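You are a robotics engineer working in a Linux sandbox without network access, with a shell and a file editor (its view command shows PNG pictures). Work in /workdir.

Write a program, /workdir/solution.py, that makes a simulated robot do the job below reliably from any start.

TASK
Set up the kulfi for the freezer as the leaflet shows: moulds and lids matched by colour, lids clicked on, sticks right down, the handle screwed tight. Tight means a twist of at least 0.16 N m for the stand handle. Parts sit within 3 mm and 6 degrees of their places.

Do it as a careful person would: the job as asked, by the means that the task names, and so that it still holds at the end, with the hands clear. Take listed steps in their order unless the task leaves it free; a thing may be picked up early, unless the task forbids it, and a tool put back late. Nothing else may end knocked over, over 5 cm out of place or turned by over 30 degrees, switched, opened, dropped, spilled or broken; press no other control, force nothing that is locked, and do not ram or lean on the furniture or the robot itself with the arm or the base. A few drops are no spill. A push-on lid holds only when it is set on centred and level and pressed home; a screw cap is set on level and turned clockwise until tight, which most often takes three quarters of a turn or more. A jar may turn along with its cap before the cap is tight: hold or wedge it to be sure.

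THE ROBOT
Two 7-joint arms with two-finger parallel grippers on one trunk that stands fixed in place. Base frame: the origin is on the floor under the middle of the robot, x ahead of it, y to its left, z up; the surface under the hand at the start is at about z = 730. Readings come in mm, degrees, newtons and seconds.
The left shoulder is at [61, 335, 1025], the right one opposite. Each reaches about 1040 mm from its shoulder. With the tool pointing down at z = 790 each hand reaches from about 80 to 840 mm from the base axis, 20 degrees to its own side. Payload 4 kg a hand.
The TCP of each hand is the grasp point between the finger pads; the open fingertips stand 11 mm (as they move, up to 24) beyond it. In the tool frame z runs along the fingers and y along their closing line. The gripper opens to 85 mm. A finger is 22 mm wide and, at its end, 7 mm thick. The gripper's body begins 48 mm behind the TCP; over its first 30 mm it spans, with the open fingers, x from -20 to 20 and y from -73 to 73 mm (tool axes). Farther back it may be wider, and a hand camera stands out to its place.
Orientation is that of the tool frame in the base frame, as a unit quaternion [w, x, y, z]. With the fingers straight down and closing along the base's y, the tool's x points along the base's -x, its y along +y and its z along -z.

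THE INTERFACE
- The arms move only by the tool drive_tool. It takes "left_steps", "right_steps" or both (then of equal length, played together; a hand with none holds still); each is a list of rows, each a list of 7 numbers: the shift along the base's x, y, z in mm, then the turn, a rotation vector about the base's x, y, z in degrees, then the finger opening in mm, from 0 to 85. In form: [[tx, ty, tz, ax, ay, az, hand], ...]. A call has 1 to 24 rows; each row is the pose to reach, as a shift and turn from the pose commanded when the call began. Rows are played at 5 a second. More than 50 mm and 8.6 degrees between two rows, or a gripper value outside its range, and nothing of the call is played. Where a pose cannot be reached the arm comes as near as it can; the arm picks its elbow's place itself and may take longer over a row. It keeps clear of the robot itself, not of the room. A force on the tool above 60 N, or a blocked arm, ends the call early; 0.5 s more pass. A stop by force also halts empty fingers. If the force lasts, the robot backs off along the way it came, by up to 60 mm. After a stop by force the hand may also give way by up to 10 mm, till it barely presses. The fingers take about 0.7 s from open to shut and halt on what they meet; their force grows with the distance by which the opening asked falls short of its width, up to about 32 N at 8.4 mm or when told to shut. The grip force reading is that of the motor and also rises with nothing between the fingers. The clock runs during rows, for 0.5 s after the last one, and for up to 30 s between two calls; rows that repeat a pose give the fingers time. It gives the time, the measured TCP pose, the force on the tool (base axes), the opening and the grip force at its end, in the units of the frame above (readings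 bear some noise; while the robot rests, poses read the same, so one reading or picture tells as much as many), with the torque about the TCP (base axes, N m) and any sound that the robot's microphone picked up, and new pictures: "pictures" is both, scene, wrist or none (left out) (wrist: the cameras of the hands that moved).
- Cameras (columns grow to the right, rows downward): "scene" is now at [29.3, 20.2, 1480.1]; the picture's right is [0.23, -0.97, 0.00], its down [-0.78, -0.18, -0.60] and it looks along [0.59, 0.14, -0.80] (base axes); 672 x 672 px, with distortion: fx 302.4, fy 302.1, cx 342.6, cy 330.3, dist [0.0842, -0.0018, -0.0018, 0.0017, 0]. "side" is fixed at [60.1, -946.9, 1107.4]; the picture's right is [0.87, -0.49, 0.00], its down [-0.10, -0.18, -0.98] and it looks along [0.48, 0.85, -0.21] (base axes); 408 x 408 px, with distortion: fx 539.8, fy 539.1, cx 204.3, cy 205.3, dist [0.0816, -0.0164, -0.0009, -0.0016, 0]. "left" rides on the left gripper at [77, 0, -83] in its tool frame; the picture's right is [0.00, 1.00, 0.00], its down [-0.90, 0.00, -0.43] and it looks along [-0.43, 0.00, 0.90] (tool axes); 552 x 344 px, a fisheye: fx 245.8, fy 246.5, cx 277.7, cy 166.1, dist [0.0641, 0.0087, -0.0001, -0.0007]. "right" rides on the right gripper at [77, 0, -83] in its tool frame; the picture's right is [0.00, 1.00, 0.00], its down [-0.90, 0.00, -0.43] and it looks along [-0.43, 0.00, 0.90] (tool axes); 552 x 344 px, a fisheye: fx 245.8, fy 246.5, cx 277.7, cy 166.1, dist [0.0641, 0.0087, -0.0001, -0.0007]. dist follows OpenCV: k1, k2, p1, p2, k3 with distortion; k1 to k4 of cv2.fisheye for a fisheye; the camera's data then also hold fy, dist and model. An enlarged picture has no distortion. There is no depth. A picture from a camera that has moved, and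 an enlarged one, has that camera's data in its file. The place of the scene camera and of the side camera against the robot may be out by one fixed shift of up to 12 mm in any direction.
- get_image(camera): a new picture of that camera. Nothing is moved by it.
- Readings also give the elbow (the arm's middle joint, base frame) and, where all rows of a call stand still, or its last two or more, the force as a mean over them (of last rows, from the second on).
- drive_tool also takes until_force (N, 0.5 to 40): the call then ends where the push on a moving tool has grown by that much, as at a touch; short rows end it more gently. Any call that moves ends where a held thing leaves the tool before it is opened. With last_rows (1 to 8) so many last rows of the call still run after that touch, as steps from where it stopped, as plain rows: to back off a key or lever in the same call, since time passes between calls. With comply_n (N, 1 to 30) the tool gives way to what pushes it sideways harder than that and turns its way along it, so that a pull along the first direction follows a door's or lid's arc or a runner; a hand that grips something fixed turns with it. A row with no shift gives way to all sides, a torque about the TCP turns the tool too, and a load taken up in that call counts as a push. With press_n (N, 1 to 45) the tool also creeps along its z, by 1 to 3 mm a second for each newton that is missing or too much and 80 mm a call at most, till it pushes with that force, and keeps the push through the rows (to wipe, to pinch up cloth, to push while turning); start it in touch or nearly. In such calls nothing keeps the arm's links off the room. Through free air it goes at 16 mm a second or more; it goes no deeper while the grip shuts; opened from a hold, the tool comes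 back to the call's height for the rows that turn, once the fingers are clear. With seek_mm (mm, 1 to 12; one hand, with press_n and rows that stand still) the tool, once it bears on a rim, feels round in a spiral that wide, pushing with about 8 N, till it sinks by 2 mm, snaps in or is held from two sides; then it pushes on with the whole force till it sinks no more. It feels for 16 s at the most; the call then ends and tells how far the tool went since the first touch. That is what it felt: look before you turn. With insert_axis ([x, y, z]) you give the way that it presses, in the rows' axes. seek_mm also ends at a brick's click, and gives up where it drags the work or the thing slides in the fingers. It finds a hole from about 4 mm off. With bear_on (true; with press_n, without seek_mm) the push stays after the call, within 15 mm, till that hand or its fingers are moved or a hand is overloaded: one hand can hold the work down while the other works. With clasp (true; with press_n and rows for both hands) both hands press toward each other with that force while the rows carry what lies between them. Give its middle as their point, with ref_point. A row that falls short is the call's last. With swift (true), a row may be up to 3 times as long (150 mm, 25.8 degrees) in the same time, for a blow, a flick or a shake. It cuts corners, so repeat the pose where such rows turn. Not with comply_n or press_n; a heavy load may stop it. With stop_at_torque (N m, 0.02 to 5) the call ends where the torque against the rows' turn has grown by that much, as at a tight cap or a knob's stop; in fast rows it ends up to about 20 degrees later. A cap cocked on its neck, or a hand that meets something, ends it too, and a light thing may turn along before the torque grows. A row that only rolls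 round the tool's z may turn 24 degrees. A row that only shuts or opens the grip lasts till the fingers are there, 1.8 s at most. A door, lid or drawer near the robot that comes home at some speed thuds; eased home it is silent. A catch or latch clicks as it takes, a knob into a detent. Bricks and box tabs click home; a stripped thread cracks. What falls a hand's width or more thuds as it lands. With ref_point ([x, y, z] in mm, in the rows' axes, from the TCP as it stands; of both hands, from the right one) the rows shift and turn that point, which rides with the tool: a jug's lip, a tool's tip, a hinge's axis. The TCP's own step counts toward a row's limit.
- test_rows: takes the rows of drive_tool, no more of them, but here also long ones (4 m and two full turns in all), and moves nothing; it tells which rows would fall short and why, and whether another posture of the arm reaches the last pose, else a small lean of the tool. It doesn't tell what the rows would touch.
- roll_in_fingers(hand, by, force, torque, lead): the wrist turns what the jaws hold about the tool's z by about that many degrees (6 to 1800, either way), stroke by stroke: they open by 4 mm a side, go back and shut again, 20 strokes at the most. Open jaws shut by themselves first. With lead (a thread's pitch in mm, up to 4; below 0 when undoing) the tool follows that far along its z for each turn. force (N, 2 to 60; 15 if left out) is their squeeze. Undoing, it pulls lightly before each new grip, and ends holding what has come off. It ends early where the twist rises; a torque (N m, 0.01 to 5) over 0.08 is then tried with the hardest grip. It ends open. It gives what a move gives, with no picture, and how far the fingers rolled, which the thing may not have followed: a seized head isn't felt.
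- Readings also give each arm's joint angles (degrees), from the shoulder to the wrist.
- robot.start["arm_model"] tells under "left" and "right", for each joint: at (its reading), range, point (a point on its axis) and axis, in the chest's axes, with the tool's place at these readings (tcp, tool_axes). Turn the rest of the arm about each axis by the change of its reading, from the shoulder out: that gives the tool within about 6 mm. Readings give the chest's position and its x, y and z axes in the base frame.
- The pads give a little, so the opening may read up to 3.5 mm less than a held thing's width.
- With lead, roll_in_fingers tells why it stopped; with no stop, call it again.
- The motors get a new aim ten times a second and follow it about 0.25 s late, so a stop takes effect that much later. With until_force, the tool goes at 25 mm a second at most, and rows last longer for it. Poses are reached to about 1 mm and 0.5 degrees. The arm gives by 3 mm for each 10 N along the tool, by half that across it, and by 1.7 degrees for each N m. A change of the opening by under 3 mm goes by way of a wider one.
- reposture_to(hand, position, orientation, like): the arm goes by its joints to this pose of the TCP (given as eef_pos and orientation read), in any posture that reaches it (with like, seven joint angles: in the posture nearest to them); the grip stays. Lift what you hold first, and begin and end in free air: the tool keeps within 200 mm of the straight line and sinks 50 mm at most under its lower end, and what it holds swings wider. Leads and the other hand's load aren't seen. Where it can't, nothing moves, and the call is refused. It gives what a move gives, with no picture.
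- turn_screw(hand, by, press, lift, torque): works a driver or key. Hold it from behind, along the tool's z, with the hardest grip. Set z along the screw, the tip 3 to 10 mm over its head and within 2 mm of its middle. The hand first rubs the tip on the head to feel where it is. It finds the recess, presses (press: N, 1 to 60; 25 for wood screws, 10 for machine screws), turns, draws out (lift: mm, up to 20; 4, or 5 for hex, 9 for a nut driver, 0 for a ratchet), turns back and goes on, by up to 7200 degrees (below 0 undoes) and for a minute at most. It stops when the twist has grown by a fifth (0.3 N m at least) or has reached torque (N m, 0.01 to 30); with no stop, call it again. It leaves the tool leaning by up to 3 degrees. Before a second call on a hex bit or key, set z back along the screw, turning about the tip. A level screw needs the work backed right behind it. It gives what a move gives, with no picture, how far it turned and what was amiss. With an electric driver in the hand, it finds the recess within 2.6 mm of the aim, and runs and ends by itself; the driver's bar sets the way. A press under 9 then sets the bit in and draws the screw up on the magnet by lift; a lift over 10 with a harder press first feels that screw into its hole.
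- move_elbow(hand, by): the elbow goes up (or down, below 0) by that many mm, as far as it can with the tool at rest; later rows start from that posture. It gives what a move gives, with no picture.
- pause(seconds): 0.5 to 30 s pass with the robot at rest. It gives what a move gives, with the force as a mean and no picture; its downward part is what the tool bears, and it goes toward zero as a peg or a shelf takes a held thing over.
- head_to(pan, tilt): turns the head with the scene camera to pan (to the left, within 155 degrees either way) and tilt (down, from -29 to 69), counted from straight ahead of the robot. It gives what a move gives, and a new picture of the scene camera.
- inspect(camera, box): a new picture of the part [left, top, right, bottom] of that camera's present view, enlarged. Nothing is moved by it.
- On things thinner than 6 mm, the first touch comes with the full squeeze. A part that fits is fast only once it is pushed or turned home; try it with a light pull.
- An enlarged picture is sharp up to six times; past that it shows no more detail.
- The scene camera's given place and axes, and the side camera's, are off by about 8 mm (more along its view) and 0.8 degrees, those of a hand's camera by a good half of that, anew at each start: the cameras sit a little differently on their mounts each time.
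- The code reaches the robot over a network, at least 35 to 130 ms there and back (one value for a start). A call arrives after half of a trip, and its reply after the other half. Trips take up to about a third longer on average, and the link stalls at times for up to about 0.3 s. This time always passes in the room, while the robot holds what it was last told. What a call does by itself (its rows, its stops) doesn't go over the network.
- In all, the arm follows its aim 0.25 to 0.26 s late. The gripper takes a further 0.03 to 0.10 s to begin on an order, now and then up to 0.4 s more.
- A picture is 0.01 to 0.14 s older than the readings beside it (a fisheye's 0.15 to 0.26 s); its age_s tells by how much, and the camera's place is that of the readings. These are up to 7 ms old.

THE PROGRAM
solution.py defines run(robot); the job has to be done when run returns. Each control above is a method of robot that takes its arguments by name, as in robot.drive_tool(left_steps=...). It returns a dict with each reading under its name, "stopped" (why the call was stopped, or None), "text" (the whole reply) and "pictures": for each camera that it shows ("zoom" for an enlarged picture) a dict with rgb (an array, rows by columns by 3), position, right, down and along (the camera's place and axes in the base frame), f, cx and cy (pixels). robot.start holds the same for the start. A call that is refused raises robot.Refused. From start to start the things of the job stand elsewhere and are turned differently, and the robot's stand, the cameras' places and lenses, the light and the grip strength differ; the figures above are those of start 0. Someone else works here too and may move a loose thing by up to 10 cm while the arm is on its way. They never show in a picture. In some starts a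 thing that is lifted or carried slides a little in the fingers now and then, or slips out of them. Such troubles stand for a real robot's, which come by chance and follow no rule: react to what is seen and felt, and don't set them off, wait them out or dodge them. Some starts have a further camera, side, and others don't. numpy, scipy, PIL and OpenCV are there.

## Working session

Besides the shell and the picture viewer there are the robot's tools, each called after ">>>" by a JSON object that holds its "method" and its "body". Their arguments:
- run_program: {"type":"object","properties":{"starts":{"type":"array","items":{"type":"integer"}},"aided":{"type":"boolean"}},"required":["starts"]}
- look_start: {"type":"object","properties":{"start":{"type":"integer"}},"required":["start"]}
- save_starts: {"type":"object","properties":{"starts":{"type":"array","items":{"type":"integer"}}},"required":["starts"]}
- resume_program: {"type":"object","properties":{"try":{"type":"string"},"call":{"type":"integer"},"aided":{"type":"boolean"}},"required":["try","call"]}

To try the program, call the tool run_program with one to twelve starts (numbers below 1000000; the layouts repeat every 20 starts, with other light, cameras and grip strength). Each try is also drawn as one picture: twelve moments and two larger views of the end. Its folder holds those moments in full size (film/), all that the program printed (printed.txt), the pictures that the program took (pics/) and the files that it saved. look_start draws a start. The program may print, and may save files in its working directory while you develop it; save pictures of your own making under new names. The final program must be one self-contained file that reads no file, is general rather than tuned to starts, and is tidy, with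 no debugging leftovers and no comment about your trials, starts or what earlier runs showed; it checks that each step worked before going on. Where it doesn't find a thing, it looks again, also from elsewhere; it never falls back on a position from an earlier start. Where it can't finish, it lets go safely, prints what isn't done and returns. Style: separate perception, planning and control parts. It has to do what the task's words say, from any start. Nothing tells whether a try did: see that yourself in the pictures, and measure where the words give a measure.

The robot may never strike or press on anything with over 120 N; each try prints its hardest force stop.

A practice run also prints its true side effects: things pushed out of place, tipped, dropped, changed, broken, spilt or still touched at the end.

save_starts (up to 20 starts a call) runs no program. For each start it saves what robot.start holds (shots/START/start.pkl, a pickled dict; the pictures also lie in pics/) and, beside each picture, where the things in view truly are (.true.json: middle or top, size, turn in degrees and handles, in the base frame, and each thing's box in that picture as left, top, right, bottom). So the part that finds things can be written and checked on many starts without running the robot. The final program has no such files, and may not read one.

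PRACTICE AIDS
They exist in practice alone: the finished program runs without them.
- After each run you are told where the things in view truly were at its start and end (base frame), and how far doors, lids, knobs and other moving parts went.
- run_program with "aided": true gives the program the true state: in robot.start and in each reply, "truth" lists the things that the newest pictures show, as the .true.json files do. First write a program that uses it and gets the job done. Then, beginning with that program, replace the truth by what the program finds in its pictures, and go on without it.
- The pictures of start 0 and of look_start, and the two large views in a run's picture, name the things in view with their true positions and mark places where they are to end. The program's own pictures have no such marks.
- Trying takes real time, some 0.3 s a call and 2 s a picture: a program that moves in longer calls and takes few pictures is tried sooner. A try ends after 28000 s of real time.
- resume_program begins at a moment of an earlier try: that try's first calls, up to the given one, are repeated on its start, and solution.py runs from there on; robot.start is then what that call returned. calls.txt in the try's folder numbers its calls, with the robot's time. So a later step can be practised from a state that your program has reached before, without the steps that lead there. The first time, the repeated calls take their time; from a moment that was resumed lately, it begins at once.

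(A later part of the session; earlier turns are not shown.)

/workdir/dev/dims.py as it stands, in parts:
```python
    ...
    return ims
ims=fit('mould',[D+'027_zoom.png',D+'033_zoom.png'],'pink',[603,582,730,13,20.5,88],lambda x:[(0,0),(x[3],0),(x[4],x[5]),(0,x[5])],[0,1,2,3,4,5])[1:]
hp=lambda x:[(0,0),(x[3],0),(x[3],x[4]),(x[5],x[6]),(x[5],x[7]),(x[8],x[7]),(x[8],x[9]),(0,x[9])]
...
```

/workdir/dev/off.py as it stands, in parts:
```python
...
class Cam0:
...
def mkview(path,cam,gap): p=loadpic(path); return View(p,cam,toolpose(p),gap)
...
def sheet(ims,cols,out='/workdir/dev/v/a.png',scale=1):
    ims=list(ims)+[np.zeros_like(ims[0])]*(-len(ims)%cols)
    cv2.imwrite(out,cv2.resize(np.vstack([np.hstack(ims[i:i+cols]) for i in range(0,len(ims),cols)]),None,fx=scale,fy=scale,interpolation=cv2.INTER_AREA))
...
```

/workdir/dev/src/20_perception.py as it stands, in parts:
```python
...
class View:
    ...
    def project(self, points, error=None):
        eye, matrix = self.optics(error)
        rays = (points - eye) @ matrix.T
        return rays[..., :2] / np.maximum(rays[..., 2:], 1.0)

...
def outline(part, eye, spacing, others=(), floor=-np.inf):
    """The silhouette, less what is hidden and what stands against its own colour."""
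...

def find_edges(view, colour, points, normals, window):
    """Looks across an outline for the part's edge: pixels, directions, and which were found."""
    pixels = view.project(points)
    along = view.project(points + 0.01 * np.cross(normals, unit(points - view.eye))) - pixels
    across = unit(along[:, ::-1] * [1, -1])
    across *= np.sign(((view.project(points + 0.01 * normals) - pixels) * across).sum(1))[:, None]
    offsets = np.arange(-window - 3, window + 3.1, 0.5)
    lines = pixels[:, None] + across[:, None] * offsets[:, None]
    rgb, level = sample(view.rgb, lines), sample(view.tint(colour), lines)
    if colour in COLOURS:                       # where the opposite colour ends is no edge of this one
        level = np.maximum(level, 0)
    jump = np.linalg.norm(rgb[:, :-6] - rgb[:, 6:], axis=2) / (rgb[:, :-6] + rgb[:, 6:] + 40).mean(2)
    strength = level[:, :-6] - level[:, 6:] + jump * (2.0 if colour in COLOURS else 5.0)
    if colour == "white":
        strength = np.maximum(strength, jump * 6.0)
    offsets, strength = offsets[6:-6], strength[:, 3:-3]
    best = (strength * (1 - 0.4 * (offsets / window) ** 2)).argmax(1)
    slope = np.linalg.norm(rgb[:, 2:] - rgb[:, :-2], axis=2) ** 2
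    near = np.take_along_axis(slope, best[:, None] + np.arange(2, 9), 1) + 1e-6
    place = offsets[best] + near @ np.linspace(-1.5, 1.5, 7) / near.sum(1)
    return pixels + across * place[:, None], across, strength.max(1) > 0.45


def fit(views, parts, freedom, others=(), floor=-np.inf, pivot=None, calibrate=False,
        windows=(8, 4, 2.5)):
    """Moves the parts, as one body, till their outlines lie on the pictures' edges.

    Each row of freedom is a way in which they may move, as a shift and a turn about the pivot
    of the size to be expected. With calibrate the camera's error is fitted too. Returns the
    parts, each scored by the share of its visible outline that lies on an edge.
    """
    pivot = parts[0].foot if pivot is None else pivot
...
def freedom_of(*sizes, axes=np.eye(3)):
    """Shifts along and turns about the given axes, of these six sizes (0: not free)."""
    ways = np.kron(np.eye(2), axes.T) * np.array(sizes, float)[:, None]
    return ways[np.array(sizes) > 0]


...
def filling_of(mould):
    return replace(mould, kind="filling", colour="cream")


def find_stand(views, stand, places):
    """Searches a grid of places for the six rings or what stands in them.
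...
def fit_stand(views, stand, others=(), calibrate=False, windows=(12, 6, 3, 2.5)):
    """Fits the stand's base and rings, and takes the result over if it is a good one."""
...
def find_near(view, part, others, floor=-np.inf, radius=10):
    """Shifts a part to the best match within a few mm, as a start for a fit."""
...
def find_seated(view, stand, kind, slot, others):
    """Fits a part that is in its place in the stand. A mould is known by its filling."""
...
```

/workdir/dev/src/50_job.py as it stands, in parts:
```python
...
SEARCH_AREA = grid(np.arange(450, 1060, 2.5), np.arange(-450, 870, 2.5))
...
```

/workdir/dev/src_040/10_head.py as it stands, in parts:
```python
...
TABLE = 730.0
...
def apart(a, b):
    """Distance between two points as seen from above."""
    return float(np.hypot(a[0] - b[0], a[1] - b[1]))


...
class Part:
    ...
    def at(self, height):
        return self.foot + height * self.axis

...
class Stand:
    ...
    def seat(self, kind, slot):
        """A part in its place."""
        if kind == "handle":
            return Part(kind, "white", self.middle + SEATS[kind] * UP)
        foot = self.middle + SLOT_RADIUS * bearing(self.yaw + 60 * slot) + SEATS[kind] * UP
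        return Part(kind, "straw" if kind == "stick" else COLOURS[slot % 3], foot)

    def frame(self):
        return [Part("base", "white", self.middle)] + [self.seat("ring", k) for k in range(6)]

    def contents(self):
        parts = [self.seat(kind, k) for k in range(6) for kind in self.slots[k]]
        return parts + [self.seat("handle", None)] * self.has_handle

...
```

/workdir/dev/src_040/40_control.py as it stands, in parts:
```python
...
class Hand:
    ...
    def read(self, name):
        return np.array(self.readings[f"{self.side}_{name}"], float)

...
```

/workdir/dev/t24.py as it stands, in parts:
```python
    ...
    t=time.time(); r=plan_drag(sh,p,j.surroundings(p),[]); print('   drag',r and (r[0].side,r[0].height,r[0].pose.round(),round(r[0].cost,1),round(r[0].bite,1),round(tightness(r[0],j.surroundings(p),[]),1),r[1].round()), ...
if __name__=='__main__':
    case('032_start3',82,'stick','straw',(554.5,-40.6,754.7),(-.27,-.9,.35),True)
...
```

>>> {"method": "run_program", "body": {"starts": [73,74,75,76,77,78,79,80,81,82], "aided": false}}

```text
start 73: the program ran to its end; ended at 706 s after 332 calls; force stops 0; side effects: none; picture: runs/041_start73/film.png
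truly, at the start (base frame, mm): kulfi stand middle [690.0, 140.0, 764.0], turned -90.0 degrees; green kulfi mould middle [728.0, 394.0, 774.0], turned -149.0 degrees; kulfi stick middle [537.0, -22.0, 798.0], turned -85.0 degrees; orange kulfi mould middle [560.0, 290.0, 779.0], turned -90.0 degrees; kulfi stick middle [540.0, -58.0, 798.0], turned -85.0 degrees; pink kulfi mould middle [622.0, 589.0, 774.0], turned -126.0 degrees; kulfi stick middle [543.0, -94.0, 798.0], turned -85.0 degrees; green kulfi mould middle [560.0, 368.0, 779.0], turned -90.0 degrees; kulfi stick middle [546.0, -130.0, 798.0], turned -85.0 degrees; orange kulfi mould middle [719.0, 295.0, 774.0], turned 71.0 degrees; kulfi stick middle [550.0, -166.0, 798.0], turned -85.0 degrees; pink kulfi mould middle [569.0, 514.0, 774.0], turned 70.0 degrees; kulfi stick middle [553.0, -202.0, 798.0], turned -85.0 degrees; green mould lid middle [622.0, -191.0, 739.0], turned 84.0 degrees; orange mould lid middle [647.0, -118.0, 739.0], turned 105.0 degrees; pink mould lid middle [748.0, -20.0, 739.0], turned -93.0 degrees
truly, at the end (base frame, mm): kulfi stand middle [690.0, 141.0, 764.0], turned -90.0 degrees; green kulfi mould middle [689.0, 78.0, 779.0], turned -177.0 degrees; kulfi stick middle [635.0, 109.0, 822.0], turned -50.0 degrees; orange kulfi mould middle [744.0, 108.0, 779.0], turned -43.0 degrees; kulfi stick middle [690.0, 202.0, 822.0], turned -58.0 degrees; pink kulfi mould middle [635.0, 110.0, 779.0], turned 158.0 degrees; kulfi stick middle [634.0, 173.0, 822.0], turned -50.0 degrees; green kulfi mould middle [690.0, 203.0, 779.0], turned -75.0 degrees; kulfi stick middle [744.0, 172.0, 822.0], turned -45.0 degrees; orange kulfi mould middle [635.0, 172.0, 779.0], turned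 59.0 degrees; kulfi stick middle [689.0, 77.0, 822.0], turned -51.0 degrees; pink kulfi mould middle [745.0, 173.0, 779.0], turned 37.0 degrees; kulfi stick middle [744.0, 107.0, 822.0], turned -57.0 degrees; green mould lid middle [689.0, 78.0, 823.0], turned 149.0 degrees; orange mould lid middle [744.0, 108.0, 823.0], turned 114.0 degrees; pink mould lid middle [635.0, 110.0, 823.0], turned -98.0 degrees
Done. The handle is tightened to 0.55 N m.

start 74: the program ran to its end; ended at 1135 s after 487 calls; force stops 0; side effects: none; picture: runs/041_start74/film.png
truly, at the start (base frame, mm): kulfi stand middle [749.0, 154.0, 764.0], turned -87.0 degrees; green kulfi mould middle [780.0, 337.0, 774.0], turned 149.0 degrees; kulfi stick middle [602.0, -14.0, 798.0], turned -93.0 degrees; orange kulfi mould middle [603.0, 226.0, 774.0], turned -166.0 degrees; kulfi stick middle [600.0, -50.0, 798.0], turned -93.0 degrees; pink kulfi mould middle [751.0, 520.0, 774.0], turned 22.0 degrees; kulfi stick middle [598.0, -86.0, 798.0], turned -93.0 degrees; green kulfi mould middle [610.0, 368.0, 779.0], turned -90.0 degrees; kulfi stick middle [597.0, -122.0, 798.0], turned -93.0 degrees; orange kulfi mould middle [700.0, 290.0, 779.0], turned -90.0 degrees; kulfi stick middle [595.0, -158.0, 798.0], turned -93.0 degrees; pink kulfi mould middle [767.0, 453.0, 774.0], turned -98.0 degrees; kulfi stick middle [593.0, -194.0, 798.0], turned -93.0 degrees; green mould lid middle [724.0, -177.0, 739.0], turned -11.0 degrees; orange mould lid middle [730.0, -102.0, 739.0], turned -97.0 degrees; pink mould lid middle [787.0, 8.0, 739.0], turned 174.0 degrees
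truly, at the end (base frame, mm): kulfi stand middle [751.0, 153.0, 764.0], turned -88.0 degrees; green kulfi mould middle [748.0, 217.0, 779.0], turned 137.0 degrees; kulfi stick middle [696.0, 121.0, 822.0], turned -79.0 degrees; orange kulfi mould middle [695.0, 182.0, 779.0], turned -169.0 degrees; kulfi stick middle [695.0, 182.0, 822.0], turned -41.0 degrees; pink kulfi mould middle [697.0, 120.0, 779.0], turned -2.0 degrees; kulfi stick middle [747.0, 216.0, 822.0], turned -46.0 degrees; green kulfi mould middle [753.0, 90.0, 779.0], turned -115.0 degrees; kulfi stick middle [808.0, 122.0, 822.0], turned -38.0 degrees; orange kulfi mould middle [808.0, 123.0, 779.0], turned -87.0 degrees; kulfi stick middle [753.0, 89.0, 822.0], turned -51.0 degrees; pink kulfi mould middle [804.0, 186.0, 779.0], turned 151.0 degrees; kulfi stick middle [804.0, 185.0, 822.0], turned -60.0 degrees; green mould lid middle [753.0, 90.0, 823.0], turned 16.0 degrees; orange mould lid middle [808.0, 123.0, 823.0], turned -94.0 degrees; pink mould lid middle [804.0, 186.0, 823.0], turned 179.0 degrees
Mishap: the orange mould slipped out of the left hand
Mishap: the pink mould slipped out of the left hand
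Mishap: the pink mould stands askew
Mishap: the pink lid is no longer where it was seen
Done. The handle is tightened to 0.40 N m.

start 75: the program ran to its end; ended at 788 s after 368 calls; force stops 0; side effects: none; picture: runs/041_start75/film.png
truly, at the start (base frame, mm): kulfi stand middle [746.0, 193.0, 764.0], turned -91.0 degrees; green kulfi mould middle [684.0, 419.0, 779.0], turned -98.0 degrees; kulfi stick middle [615.0, 24.0, 798.0], turned -89.0 degrees; orange kulfi mould middle [585.0, 353.0, 779.0], turned -98.0 degrees; kulfi stick middle [616.0, -12.0, 798.0], turned -89.0 degrees; pink kulfi mould middle [677.0, 601.0, 774.0], turned -73.0 degrees; kulfi stick middle [616.0, -49.0, 798.0], turned -89.0 degrees; green kulfi mould middle [595.0, 431.0, 779.0], turned -98.0 degrees; kulfi stick middle [616.0, -84.0, 798.0], turned -89.0 degrees; orange kulfi mould middle [770.0, 360.0, 774.0], turned 77.0 degrees; kulfi stick middle [617.0, -120.0, 798.0], turned -89.0 degrees; pink kulfi mould middle [770.0, 601.0, 774.0], turned 179.0 degrees; kulfi stick middle [617.0, -157.0, 798.0], turned -89.0 degrees; green mould lid middle [704.0, -142.0, 739.0], turned 164.0 degrees; orange mould lid middle [688.0, -46.0, 739.0], turned -159.0 degrees; pink mould lid middle [822.0, 32.0, 739.0], turned -168.0 degrees
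truly, at the end (base frame, mm): kulfi stand middle [749.0, 192.0, 764.0], turned -92.0 degrees; green kulfi mould middle [746.0, 128.0, 779.0], turned -122.0 degrees; kulfi stick middle [694.0, 226.0, 822.0], turned -71.0 degrees; orange kulfi mould middle [801.0, 159.0, 779.0], turned -105.0 degrees; kulfi stick middle [693.0, 163.0, 822.0], turned -34.0 degrees; pink kulfi mould middle [693.0, 163.0, 779.0], turned -158.0 degrees; kulfi stick middle [805.0, 221.0, 822.0], turned -32.0 degrees; green kulfi mould middle [750.0, 255.0, 779.0], turned -145.0 degrees; kulfi stick middle [750.0, 254.0, 822.0], turned -40.0 degrees; orange kulfi mould middle [694.0, 226.0, 779.0], turned 64.0 degrees; kulfi stick middle [746.0, 129.0, 822.0], turned -48.0 degrees; pink kulfi mould middle [804.0, 221.0, 779.0], turned 148.0 degrees; kulfi stick middle [802.0, 159.0, 822.0], turned -63.0 degrees; green mould lid middle [750.0, 255.0, 823.0], turned -145.0 degrees; orange mould lid middle [694.0, 226.0, 823.0], turned 126.0 degrees; pink mould lid middle [804.0, 221.0, 823.0], turned 152.0 degrees
Done. The handle is tightened to 0.51 N m.

start 76: the program ran to its end; ended at 819 s after 370 calls; force stops 0; side effects: none; picture: runs/041_start76/film.png
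truly, at the start (base frame, mm): kulfi stand middle [605.0, 244.0, 764.0], turned 5.0 degrees; green kulfi mould middle [710.0, 432.0, 774.0], turned -45.0 degrees; kulfi stick middle [540.0, 69.0, 798.0], turned -88.0 degrees; orange kulfi mould middle [537.0, 411.0, 779.0], turned -94.0 degrees; kulfi stick middle [541.0, 34.0, 798.0], turned -88.0 degrees; pink kulfi mould middle [547.0, 567.0, 779.0], turned -94.0 degrees; kulfi stick middle [543.0, -3.0, 798.0], turned -88.0 degrees; green kulfi mould middle [542.0, 489.0, 779.0], turned -94.0 degrees; kulfi stick middle [544.0, -38.0, 798.0], turned -88.0 degrees; orange kulfi mould middle [627.0, 405.0, 779.0], turned -94.0 degrees; kulfi stick middle [545.0, -74.0, 798.0], turned -88.0 degrees; pink kulfi mould middle [677.0, 635.0, 774.0], turned 157.0 degrees; kulfi stick middle [546.0, -110.0, 798.0], turned -88.0 degrees; green mould lid middle [690.0, -74.0, 739.0], turned -108.0 degrees; orange mould lid middle [641.0, 0.0, 739.0], turned -175.0 degrees; pink mould lid middle [757.0, 92.0, 739.0], turned -10.0 degrees
truly, at the end (base frame, mm): kulfi stand middle [607.0, 243.0, 764.0], turned 4.0 degrees; green kulfi mould middle [670.0, 247.0, 779.0], turned -62.0 degrees; kulfi stick middle [570.0, 295.0, 822.0], turned -34.0 degrees; orange kulfi mould middle [634.0, 300.0, 779.0], turned -117.0 degrees; kulfi stick middle [642.0, 190.0, 822.0], turned -75.0 degrees; pink kulfi mould middle [642.0, 190.0, 779.0], turned -92.0 degrees; kulfi stick middle [579.0, 187.0, 822.0], turned -49.0 degrees; green kulfi mould middle [544.0, 238.0, 779.0], turned -122.0 degrees; kulfi stick middle [543.0, 238.0, 822.0], turned -61.0 degrees; orange kulfi mould middle [580.0, 187.0, 779.0], turned -129.0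 degrees; kulfi stick middle [669.0, 247.0, 822.0], turned -36.0 degrees; pink kulfi mould middle [571.0, 295.0, 779.0], turned 157.0 degrees; kulfi stick middle [633.0, 300.0, 822.0], turned -50.0 degrees; green mould lid middle [544.0, 238.0, 823.0], turned -136.0 degrees; orange mould lid middle [634.0, 300.0, 823.0], turned -129.0 degrees; pink mould lid middle [571.0, 295.0, 823.0], turned 16.0 degrees
Mishap: the orange mould slipped out of the left hand
Done. The handle is tightened to 0.55 N m.

start 77: the program ran to its end; ended at 805 s after 351 calls; force stops 0; side effects: none; picture: runs/041_start77/film.png
truly, at the start (base frame, mm): kulfi stand middle [690.0, 140.0, 764.0], turned -90.0 degrees; green kulfi mould middle [650.0, 368.0, 779.0], turned -90.0 degrees; kulfi stick middle [548.0, -19.0, 798.0], turned -92.0 degrees; orange kulfi mould middle [549.0, 176.0, 774.0], turned -159.0 degrees; kulfi stick middle [546.0, -55.0, 798.0], turned -92.0 degrees; pink kulfi mould middle [633.0, 538.0, 774.0], turned 26.0 degrees; kulfi stick middle [545.0, -91.0, 798.0], turned -92.0 degrees; green kulfi mould middle [560.0, 368.0, 779.0], turned -90.0 degrees; kulfi stick middle [543.0, -127.0, 798.0], turned -92.0 degrees; orange kulfi mould middle [692.0, 273.0, 774.0], turned -100.0 degrees; kulfi stick middle [542.0, -163.0, 798.0], turned -92.0 degrees; pink kulfi mould middle [754.0, 371.0, 774.0], turned 165.0 degrees; kulfi stick middle [540.0, -199.0, 798.0], turned -92.0 degrees; green mould lid middle [725.0, -182.0, 739.0], turned 113.0 degrees; orange mould lid middle [631.0, -136.0, 739.0], turned -167.0 degrees; pink mould lid middle [741.0, 3.0, 739.0], turned -152.0 degrees
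truly, at the end (base frame, mm): kulfi stand middle [691.0, 140.0, 764.0], turned -90.0 degrees; green kulfi mould middle [691.0, 77.0, 779.0], turned -116.0 degrees; kulfi stick middle [692.0, 203.0, 822.0], turned -38.0 degrees; orange kulfi mould middle [637.0, 172.0, 779.0], turned -86.0 degrees; kulfi stick middle [637.0, 110.0, 822.0], turned -56.0 degrees; pink kulfi mould middle [637.0, 109.0, 779.0], turned -15.0 degrees; kulfi stick middle [637.0, 172.0, 822.0], turned -48.0 degrees; green kulfi mould middle [691.0, 203.0, 779.0], turned -106.0 degrees; kulfi stick middle [692.0, 77.0, 822.0], turned -37.0 degrees; orange kulfi mould middle [745.0, 108.0, 779.0], turned -23.0 degrees; kulfi stick middle [745.0, 170.0, 822.0], turned -40.0 degrees; pink kulfi mould middle [745.0, 171.0, 779.0], turned 149.0 degrees; kulfi stick middle [745.0, 108.0, 822.0], turned -63.0 degrees; green mould lid middle [691.0, 77.0, 823.0], turned 137.0 degrees; orange mould lid middle [637.0, 172.0, 823.0], turned 145.0 degrees; pink mould lid middle [637.0, 109.0, 823.0], turned -111.0 degrees
Mishap: the green lid is no longer where it was seen
Done. The handle is tightened to 0.50 N m.

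start 78: the program ran to its end; ended at 783 s after 343 calls; force stops 0; side effects: none; picture: runs/041_start78/film.png
truly, at the start (base frame, mm): kulfi stand middle [715.0, 207.0, 764.0], turned -95.0 degrees; green kulfi mould middle [644.0, 425.0, 779.0], turned -88.0 degrees; kulfi stick middle [553.0, 24.0, 798.0], turned -93.0 degrees; orange kulfi mould middle [557.0, 259.0, 774.0], turned 76.0 degrees; kulfi stick middle [551.0, -12.0, 798.0], turned -93.0 degrees; pink kulfi mould middle [546.0, 540.0, 774.0], turned 176.0 degrees; kulfi stick middle [549.0, -48.0, 798.0], turned -93.0 degrees; green kulfi mould middle [554.0, 422.0, 779.0], turned -88.0 degrees; kulfi stick middle [547.0, -84.0, 798.0], turned -93.0 degrees; orange kulfi mould middle [759.0, 407.0, 774.0], turned 93.0 degrees; kulfi stick middle [546.0, -120.0, 798.0], turned -93.0 degrees; pink kulfi mould middle [667.0, 572.0, 774.0], turned 119.0 degrees; kulfi stick middle [544.0, -156.0, 798.0], turned -93.0 degrees; green mould lid middle [641.0, -129.0, 739.0], turned 140.0 degrees; orange mould lid middle [617.0, -45.0, 739.0], turned -177.0 degrees; pink mould lid middle [778.0, 32.0, 739.0], turned 163.0 degrees
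truly, at the end (base frame, mm): kulfi stand middle [716.0, 208.0, 764.0], turned -95.0 degrees; green kulfi mould middle [722.0, 270.0, 779.0], turned -103.0 degrees; kulfi stick middle [773.0, 234.0, 822.0], turned -69.0 degrees; orange kulfi mould middle [767.0, 171.0, 779.0], turned 152.0 degrees; kulfi stick middle [709.0, 146.0, 822.0], turned -24.0 degrees; pink kulfi mould middle [658.0, 181.0, 779.0], turned 98.0 degrees; kulfi stick middle [658.0, 181.0, 822.0], turned -29.0 degrees; green kulfi mould middle [709.0, 145.0, 779.0], turned -116.0 degrees; kulfi stick middle [664.0, 243.0, 822.0], turned -21.0 degrees; orange kulfi mould middle [664.0, 244.0, 779.0], turned 78.0 degrees; kulfi stick middle [721.0, 270.0, 822.0], turned -35.0 degrees; pink kulfi mould middle [772.0, 234.0, 779.0], turned 90.0 degrees; kulfi stick middle [767.0, 170.0, 822.0], turned -61.0 degrees; green mould lid middle [709.0, 145.0, 823.0], turned 55.0 degrees; orange mould lid middle [664.0, 244.0, 823.0], turned -110.0 degrees; pink mould lid middle [772.0, 234.0, 823.0], turned 138.0 degrees
Mishap: the green lid is no longer where it was seen
Done. The handle is tightened to 0.50 N m.

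start 79: the program ran to its end; ended at 719 s after 327 calls; force stops 0; side effects: none; picture: runs/041_start79/film.png
truly, at the start (base frame, mm): kulfi stand middle [690.0, 240.0, 764.0], turned -90.0 degrees; green kulfi mould middle [705.0, 512.0, 774.0], turned 15.0 degrees; kulfi stick middle [572.0, 68.0, 798.0], turned -87.0 degrees; orange kulfi mould middle [512.0, 393.0, 774.0], turned -95.0 degrees; kulfi stick middle [574.0, 32.0, 798.0], turned -87.0 degrees; pink kulfi mould middle [620.0, 622.0, 774.0], turned 84.0 degrees; kulfi stick middle [576.0, -4.0, 798.0], turned -87.0 degrees; green kulfi mould middle [515.0, 479.0, 774.0], turned 164.0 degrees; kulfi stick middle [578.0, -39.0, 798.0], turned -87.0 degrees; orange kulfi mould middle [718.0, 387.0, 774.0], turned -96.0 degrees; kulfi stick middle [580.0, -75.0, 798.0], turned -87.0 degrees; pink kulfi mould middle [789.0, 589.0, 774.0], turned 36.0 degrees; kulfi stick middle [582.0, -111.0, 798.0], turned -87.0 degrees; green mould lid middle [668.0, -65.0, 739.0], turned 18.0 degrees; orange mould lid middle [672.0, 6.0, 739.0], turned -176.0 degrees; pink mould lid middle [736.0, 105.0, 739.0], turned -177.0 degrees
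truly, at the end (base frame, mm): kulfi stand middle [692.0, 240.0, 764.0], turned -91.0 degrees; green kulfi mould middle [691.0, 177.0, 779.0], turned -14.0 degrees; kulfi stick middle [746.0, 207.0, 822.0], turned -70.0 degrees; orange kulfi mould middle [638.0, 271.0, 779.0], turned -111.0 degrees; kulfi stick middle [637.0, 208.0, 822.0], turned -29.0 degrees; pink kulfi mould middle [747.0, 271.0, 779.0], turned 11.0 degrees; kulfi stick middle [691.0, 301.0, 822.0], turned -38.0 degrees; green kulfi mould middle [692.0, 302.0, 779.0], turned 144.0 degrees; kulfi stick middle [691.0, 177.0, 822.0], turned -65.0 degrees; orange kulfi mould middle [746.0, 208.0, 779.0], turned -112.0 degrees; kulfi stick middle [637.0, 271.0, 822.0], turned -13.0 degrees; pink kulfi mould middle [637.0, 208.0, 779.0], turned -37.0 degrees; kulfi stick middle [747.0, 271.0, 822.0], turned -52.0 degrees; green mould lid middle [692.0, 302.0, 823.0], turned 70.0 degrees; orange mould lid middle [746.0, 208.0, 823.0], turned -130.0 degrees; pink mould lid middle [747.0, 271.0, 823.0], turned 85.0 degrees
Done. The handle is tightened to 0.83 N m.

start 80: the program ran to its end; ended at 740 s after 342 calls; force stops 0; side effects: none; picture: runs/041_start80/film.png
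truly, at the start (base frame, mm): kulfi stand middle [721.0, 146.0, 764.0], turned 9.0 degrees; green kulfi mould middle [772.0, 306.0, 774.0], turned -155.0 degrees; kulfi stick middle [542.0, -19.0, 798.0], turned -84.0 degrees; orange kulfi mould middle [522.0, 311.0, 774.0], turned 8.0 degrees; kulfi stick middle [546.0, -55.0, 798.0], turned -84.0 degrees; pink kulfi mould middle [603.0, 582.0, 774.0], turned 21.0 degrees; kulfi stick middle [549.0, -91.0, 798.0], turned -84.0 degrees; green kulfi mould middle [560.0, 368.0, 779.0], turned -90.0 degrees; kulfi stick middle [553.0, -126.0, 798.0], turned -84.0 degrees; orange kulfi mould middle [650.0, 290.0, 779.0], turned -90.0 degrees; kulfi stick middle [556.0, -162.0, 798.0], turned -84.0 degrees; pink kulfi mould middle [793.0, 434.0, 774.0], turned -21.0 degrees; kulfi stick middle [560.0, -198.0, 798.0], turned -84.0 degrees; green mould lid middle [646.0, -166.0, 739.0], turned -171.0 degrees; orange mould lid middle [674.0, -85.0, 739.0], turned 165.0 degrees; pink mould lid middle [776.0, -11.0, 739.0], turned -37.0 degrees
truly, at the end (base frame, mm): kulfi stand middle [723.0, 145.0, 764.0], turned 8.0 degrees; green kulfi mould middle [786.0, 154.0, 779.0], turned -167.0 degrees; kulfi stick middle [747.0, 204.0, 822.0], turned -57.0 degrees; orange kulfi mould middle [747.0, 204.0, 779.0], turned -10.0 degrees; kulfi stick middle [683.0, 195.0, 822.0], turned -29.0 degrees; pink kulfi mould middle [683.0, 196.0, 779.0], turned -17.0 degrees; kulfi stick middle [661.0, 137.0, 822.0], turned -32.0 degrees; green kulfi mould middle [661.0, 137.0, 779.0], turned -163.0 degrees; kulfi stick middle [699.0, 87.0, 822.0], turned -53.0 degrees; orange kulfi mould middle [699.0, 87.0, 779.0], turned -107.0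 degrees; kulfi stick middle [761.0, 97.0, 822.0], turned -49.0 degrees; pink kulfi mould middle [762.0, 97.0, 779.0], turned 5.0 degrees; kulfi stick middle [786.0, 154.0, 822.0], turned -56.0 degrees; green mould lid middle [786.0, 154.0, 823.0], turned 175.0 degrees; orange mould lid middle [747.0, 204.0, 823.0], turned -172.0 degrees; pink mould lid middle [762.0, 97.0, 823.0], turned -39.0 degrees
Done. The handle is tightened to 0.59 N m.

start 81: the program ran to its end; ended at 732 s after 318 calls; force stops 0; side effects: none; picture: runs/041_start81/film.png
truly, at the start (base frame, mm): kulfi stand middle [690.0, 253.0, 764.0], turned -87.0 degrees; green kulfi mould middle [753.0, 452.0, 774.0], turned -180.0 degrees; kulfi stick middle [552.0, 100.0, 798.0], turned -90.0 degrees; orange kulfi mould middle [517.0, 408.0, 774.0], turned -79.0 degrees; kulfi stick middle [552.0, 65.0, 798.0], turned -90.0 degrees; pink kulfi mould middle [521.0, 568.0, 774.0], turned 178.0 degrees; kulfi stick middle [552.0, 28.0, 798.0], turned -90.0 degrees; green kulfi mould middle [560.0, 468.0, 779.0], turned -90.0 degrees; kulfi stick middle [551.0, -8.0, 798.0], turned -90.0 degrees; orange kulfi mould middle [650.0, 390.0, 779.0], turned -90.0 degrees; kulfi stick middle [551.0, -44.0, 798.0], turned -90.0 degrees; pink kulfi mould middle [724.0, 577.0, 774.0], turned 75.0 degrees; kulfi stick middle [551.0, -80.0, 798.0], turned -90.0 degrees; green mould lid middle [706.0, -91.0, 739.0], turned 165.0 degrees; orange mould lid middle [672.0, 17.0, 739.0], turned 147.0 degrees; pink mould lid middle [741.0, 101.0, 739.0], turned 163.0 degrees
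truly, at the end (base frame, mm): kulfi stand middle [691.0, 253.0, 764.0], turned -88.0 degrees; green kulfi mould middle [694.0, 190.0, 779.0], turned 157.0 degrees; kulfi stick middle [747.0, 224.0, 822.0], turned -24.0 degrees; orange kulfi mould middle [635.0, 283.0, 779.0], turned -93.0 degrees; kulfi stick middle [744.0, 286.0, 822.0], turned -66.0 degrees; pink kulfi mould middle [744.0, 287.0, 779.0], turned 147.0 degrees; kulfi stick middle [638.0, 219.0, 822.0], turned -21.0 degrees; green kulfi mould middle [688.0, 315.0, 779.0], turned -107.0 degrees; kulfi stick middle [634.0, 283.0, 822.0], turned -31.0 degrees; orange kulfi mould middle [747.0, 224.0, 779.0], turned -45.0 degrees; kulfi stick middle [688.0, 315.0, 822.0], turned -35.0 degrees; pink kulfi mould middle [637.0, 219.0, 779.0], turned 3.0 degrees; kulfi stick middle [693.0, 190.0, 822.0], turned -33.0 degrees; green mould lid middle [694.0, 190.0, 823.0], turned -178.0 degrees; orange mould lid middle [747.0, 224.0, 823.0], turned 162.0 degrees; pink mould lid middle [744.0, 287.0, 823.0], turned 96.0 degrees
Done. The handle is tightened to 0.72 N m.

start 82: the program ran to its end; ended at 1152 s after 461 calls; force stops 0; side effects: none; picture: runs/041_start82/film.png
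truly, at the start (base frame, mm): kulfi stand middle [694.0, 95.0, 764.0], turned -91.0 degrees; green kulfi mould middle [650.0, 318.0, 779.0], turned -90.0 degrees; kulfi stick middle [544.0, -69.0, 798.0], turned -87.0 degrees; orange kulfi mould middle [545.0, 160.0, 774.0], turned 106.0 degrees; kulfi stick middle [546.0, -105.0, 798.0], turned -87.0 degrees; pink kulfi mould middle [530.0, 484.0, 774.0], turned 147.0 degrees; kulfi stick middle [549.0, -141.0, 798.0], turned -87.0 degrees; green kulfi mould middle [560.0, 318.0, 779.0], turned -90.0 degrees; kulfi stick middle [551.0, -177.0, 798.0], turned -87.0 degrees; orange kulfi mould middle [717.0, 254.0, 774.0], turned -77.0 degrees; kulfi stick middle [553.0, -212.0, 798.0], turned -87.0 degrees; pink kulfi mould middle [773.0, 369.0, 774.0], turned 30.0 degrees; kulfi stick middle [555.0, -248.0, 798.0], turned -87.0 degrees; green mould lid middle [670.0, -248.0, 739.0], turned -72.0 degrees; orange mould lid middle [633.0, -171.0, 739.0], turned -177.0 degrees; pink mould lid middle [782.0, -63.0, 739.0], turned -53.0 degrees
truly, at the end (base frame, mm): kulfi stand middle [694.0, 95.0, 764.0], turned -91.0 degrees; green kulfi mould middle [693.0, 33.0, 779.0], turned -114.0 degrees; kulfi stick middle [544.0, -69.0, 798.0], turned -87.0 degrees; orange kulfi mould middle [640.0, 128.0, 779.0], turned 98.0 degrees; kulfi stick middle [546.0, -105.0, 798.0], turned -87.0 degrees; pink kulfi mould middle [640.0, 64.0, 779.0], turned 55.0 degrees; kulfi stick middle [549.0, -141.0, 798.0], turned -87.0 degrees; green kulfi mould middle [695.0, 158.0, 779.0], turned -103.0 degrees; kulfi stick middle [551.0, -177.0, 798.0], turned -87.0 degrees; orange kulfi mould middle [748.0, 64.0, 779.0], turned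 -32.0 degrees; kulfi stick middle [553.0, -212.0, 798.0], turned -87.0 degrees; pink kulfi mould middle [749.0, 126.0, 779.0], turned 10.0 degrees; kulfi stick middle [555.0, -248.0, 798.0], turned -87.0 degrees; green mould lid middle [693.0, 33.0, 823.0], turned -50.0 degrees; orange mould lid middle [633.0, -171.0, 739.0], turned -177.0 degrees; pink mould lid middle [640.0, 65.0, 823.0], turned -70.0 degrees
Mishap: the place for the pink lid cannot be made out
Mishap: the pink lid is no longer where it was seen
Mishap: the place for the pink lid cannot be made out
Mishap: the place for the pink lid cannot be made out
Mishap: the place for the pink lid cannot be made out
Mishap: the place for the pink lid cannot be made out
Mishap: the place for the pink lid cannot be made out
Not done: 1 x pink lid, 1 x orange lid, 6 x stick, 1 x handle
```

```bash
cd /workdir; cp -r dev/src dev/src_041; cmp solution.py dev/final_041.py && echo same; ls runs/041_start82/pics/*_zoom.png | sed 's/.*\///; s/_zoom.png//' | head -75 | tr '\n' ' '; cat > /tmp/p.py <<'E'
from off import *
ps=sorted(glob.glob('/workdir/runs/041_start82/pics/*_zoom.png'))
t=[]
for p in ps[36:44]:
    im=cv2.resize(cv2.imread(p),(360,360),interpolation=cv2.INTER_AREA); cv2.putText(im,p[-12:-9],(5,22),0,0.7,(0,255,255),2); t.append(im)
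sheet(t,4)
E
dev/py /tmp/p.py
```

```text
same
007 009 012 015 017 020 024 027 029 032 034 037 040 046 054 058 064 072 074 080 087 090 096 104 106 112 119 122 127 134 138 142 145 147 156 160 169 173 182 187 198 202 204 207 209 211 213 215 218 220 222 230 232 234 237 239 241 244 246 248 251 256 258 260 263 265 267 270 272 274 277 281 284 286 288 
```

View /workdir/dev/v/a.png

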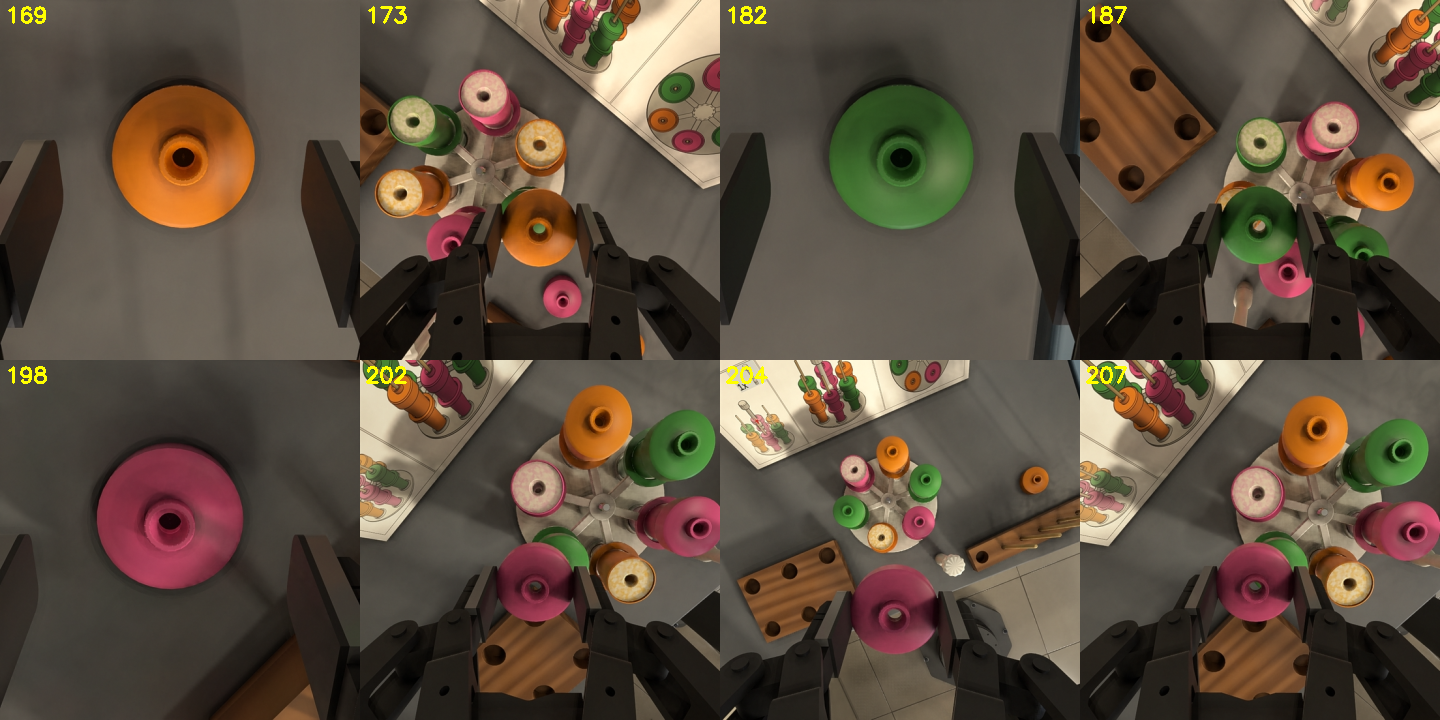

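```bash
cd /workdir; cat > /tmp/p82.py <<'E'
from off import *
import off,copy
def cut(p): s=open(p).read(); return s[s.index('def find_edges'):s.index('def fit(views')]
D='/workdir/runs/041_start82/pics/%03d_zoom.png'
st=Stand(np.array([694,95,TABLE]),89.0); cam=Cam0()
vs=[mkview(D%n,cam,85) for n in (7,9,12,15,17,20)]
find_stand(vs[:3],st,SEARCH_AREA)
print(fit_stand(vs,st,calibrate=True,windows=(30,20,12,6,3,2.5)),st.middle,st.yaw,cam.error)
for k in range(6): st.slots[k]=['mould']+['lid']*(k not in(1,5))
print(st.seat('mould',5).colour,st.seat('mould',5).foot)
if __name__=='__main__':
  ims=[]
  for name in ('src_040','src_041'):
    exec(cut(f'/workdir/dev/{name}/20_perception.py'),off.__dict__)
    for n in (202,207,211,215,220):
        v=mkview(D%n,cam,48); s=copy.deepcopy(st); ok=off.fit_stand([v],s)
        m=off.find_seated(v,s,'mould',5,[]); seat=filling_of(s.seat('mould',5))
        others=[o for o in (*s.frame(),*s.contents()) if o.kind!='mould' or apart(o.foot,seat.foot)>1]
        near=off.find_near(v,seat,others,radius=7)
        d=off.fit([v],[seat],freedom_of(3,3,.5,0,0,0),others,windows=(2.5,2))[0]
        print(name,n,ok,'near',near.foot-seat.foot,'fit',m.foot-seat.foot,'s%.2f'%m.score,'direct',d.foot-seat.foot,'s%.2f'%d.score)
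        if name=='src_041' and n in(202,207):
            k=6; im=cv2.resize(v.picture['rgb'][:,:,::-1].copy(),None,fx=k,fy=k,interpolation=cv2.INTER_CUBIC)
            for p,c in ((seat,(0,255,255)),(m,(255,0,0))):
                for q in v.project(outline(p,v.eye,3.0)[0]): cv2.circle(im,tuple(int(x) for x in (q+.5)*k),2,c,-1)
            c=((v.project(seat.at(86))+.5)*k).astype(int); ims.append(im[c[1]-300:c[1]+300,c[0]-300:c[0]+300])
  sheet(ims,2)
E
dev/py /tmp/p82.py
```

```text
True [694.08  95.38 730.  ] 88.52267279334352 [ 3.54  1.75  0.84 -0.08 -0.15 -0.05]
pink [749.44 125.46 735.  ]
src_040 202 True near [-1.  1.  0.] fit [-1.3   1.56  0.45] s0.44 direct [0.47 1.34 0.46] s0.86
src_040 207 True near [-1.  1.  0.] fit [-1.29  1.65  0.46] s0.50 direct [0.45 1.35 0.49] s0.85
src_040 211 True near [-1.  1.  0.] fit [-1.18  1.66  0.54] s0.50 direct [0.55 1.4  0.5 ] s0.87
src_040 215 True near [-1.  1.  0.] fit [-1.23  1.52  0.51] s0.47 direct [0.45 1.36 0.48] s0.86
src_040 220 True near [-1.  1.  0.] fit [-1.2   1.69  0.54] s0.50 direct [0.45 1.39 0.51] s0.86
src_041 202 True near [-1.  1.  0.] fit [-1.3   1.56  0.45] s0.46 direct [0.47 1.34 0.47] s0.88
src_041 207 True near [-1.  1.  0.] fit [-1.3   1.61  0.48] s0.48 direct [0.46 1.36 0.48] s0.86
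src_041 211 True near [-1.  1.  0.] fit [-1.17  1.68  0.54] s0.50 direct [0.54 1.4  0.51] s0.88
src_041 215 True near [-1.  1.  0.] fit [-1.24  1.53  0.51] s0.47 direct [0.46 1.37 0.46] s0.85
src_041 220 True near [-1.  1.  0.] fit [-1.19  1.69  0.54] s0.50 direct [0.45 1.39 0.5 ] s0.87
```

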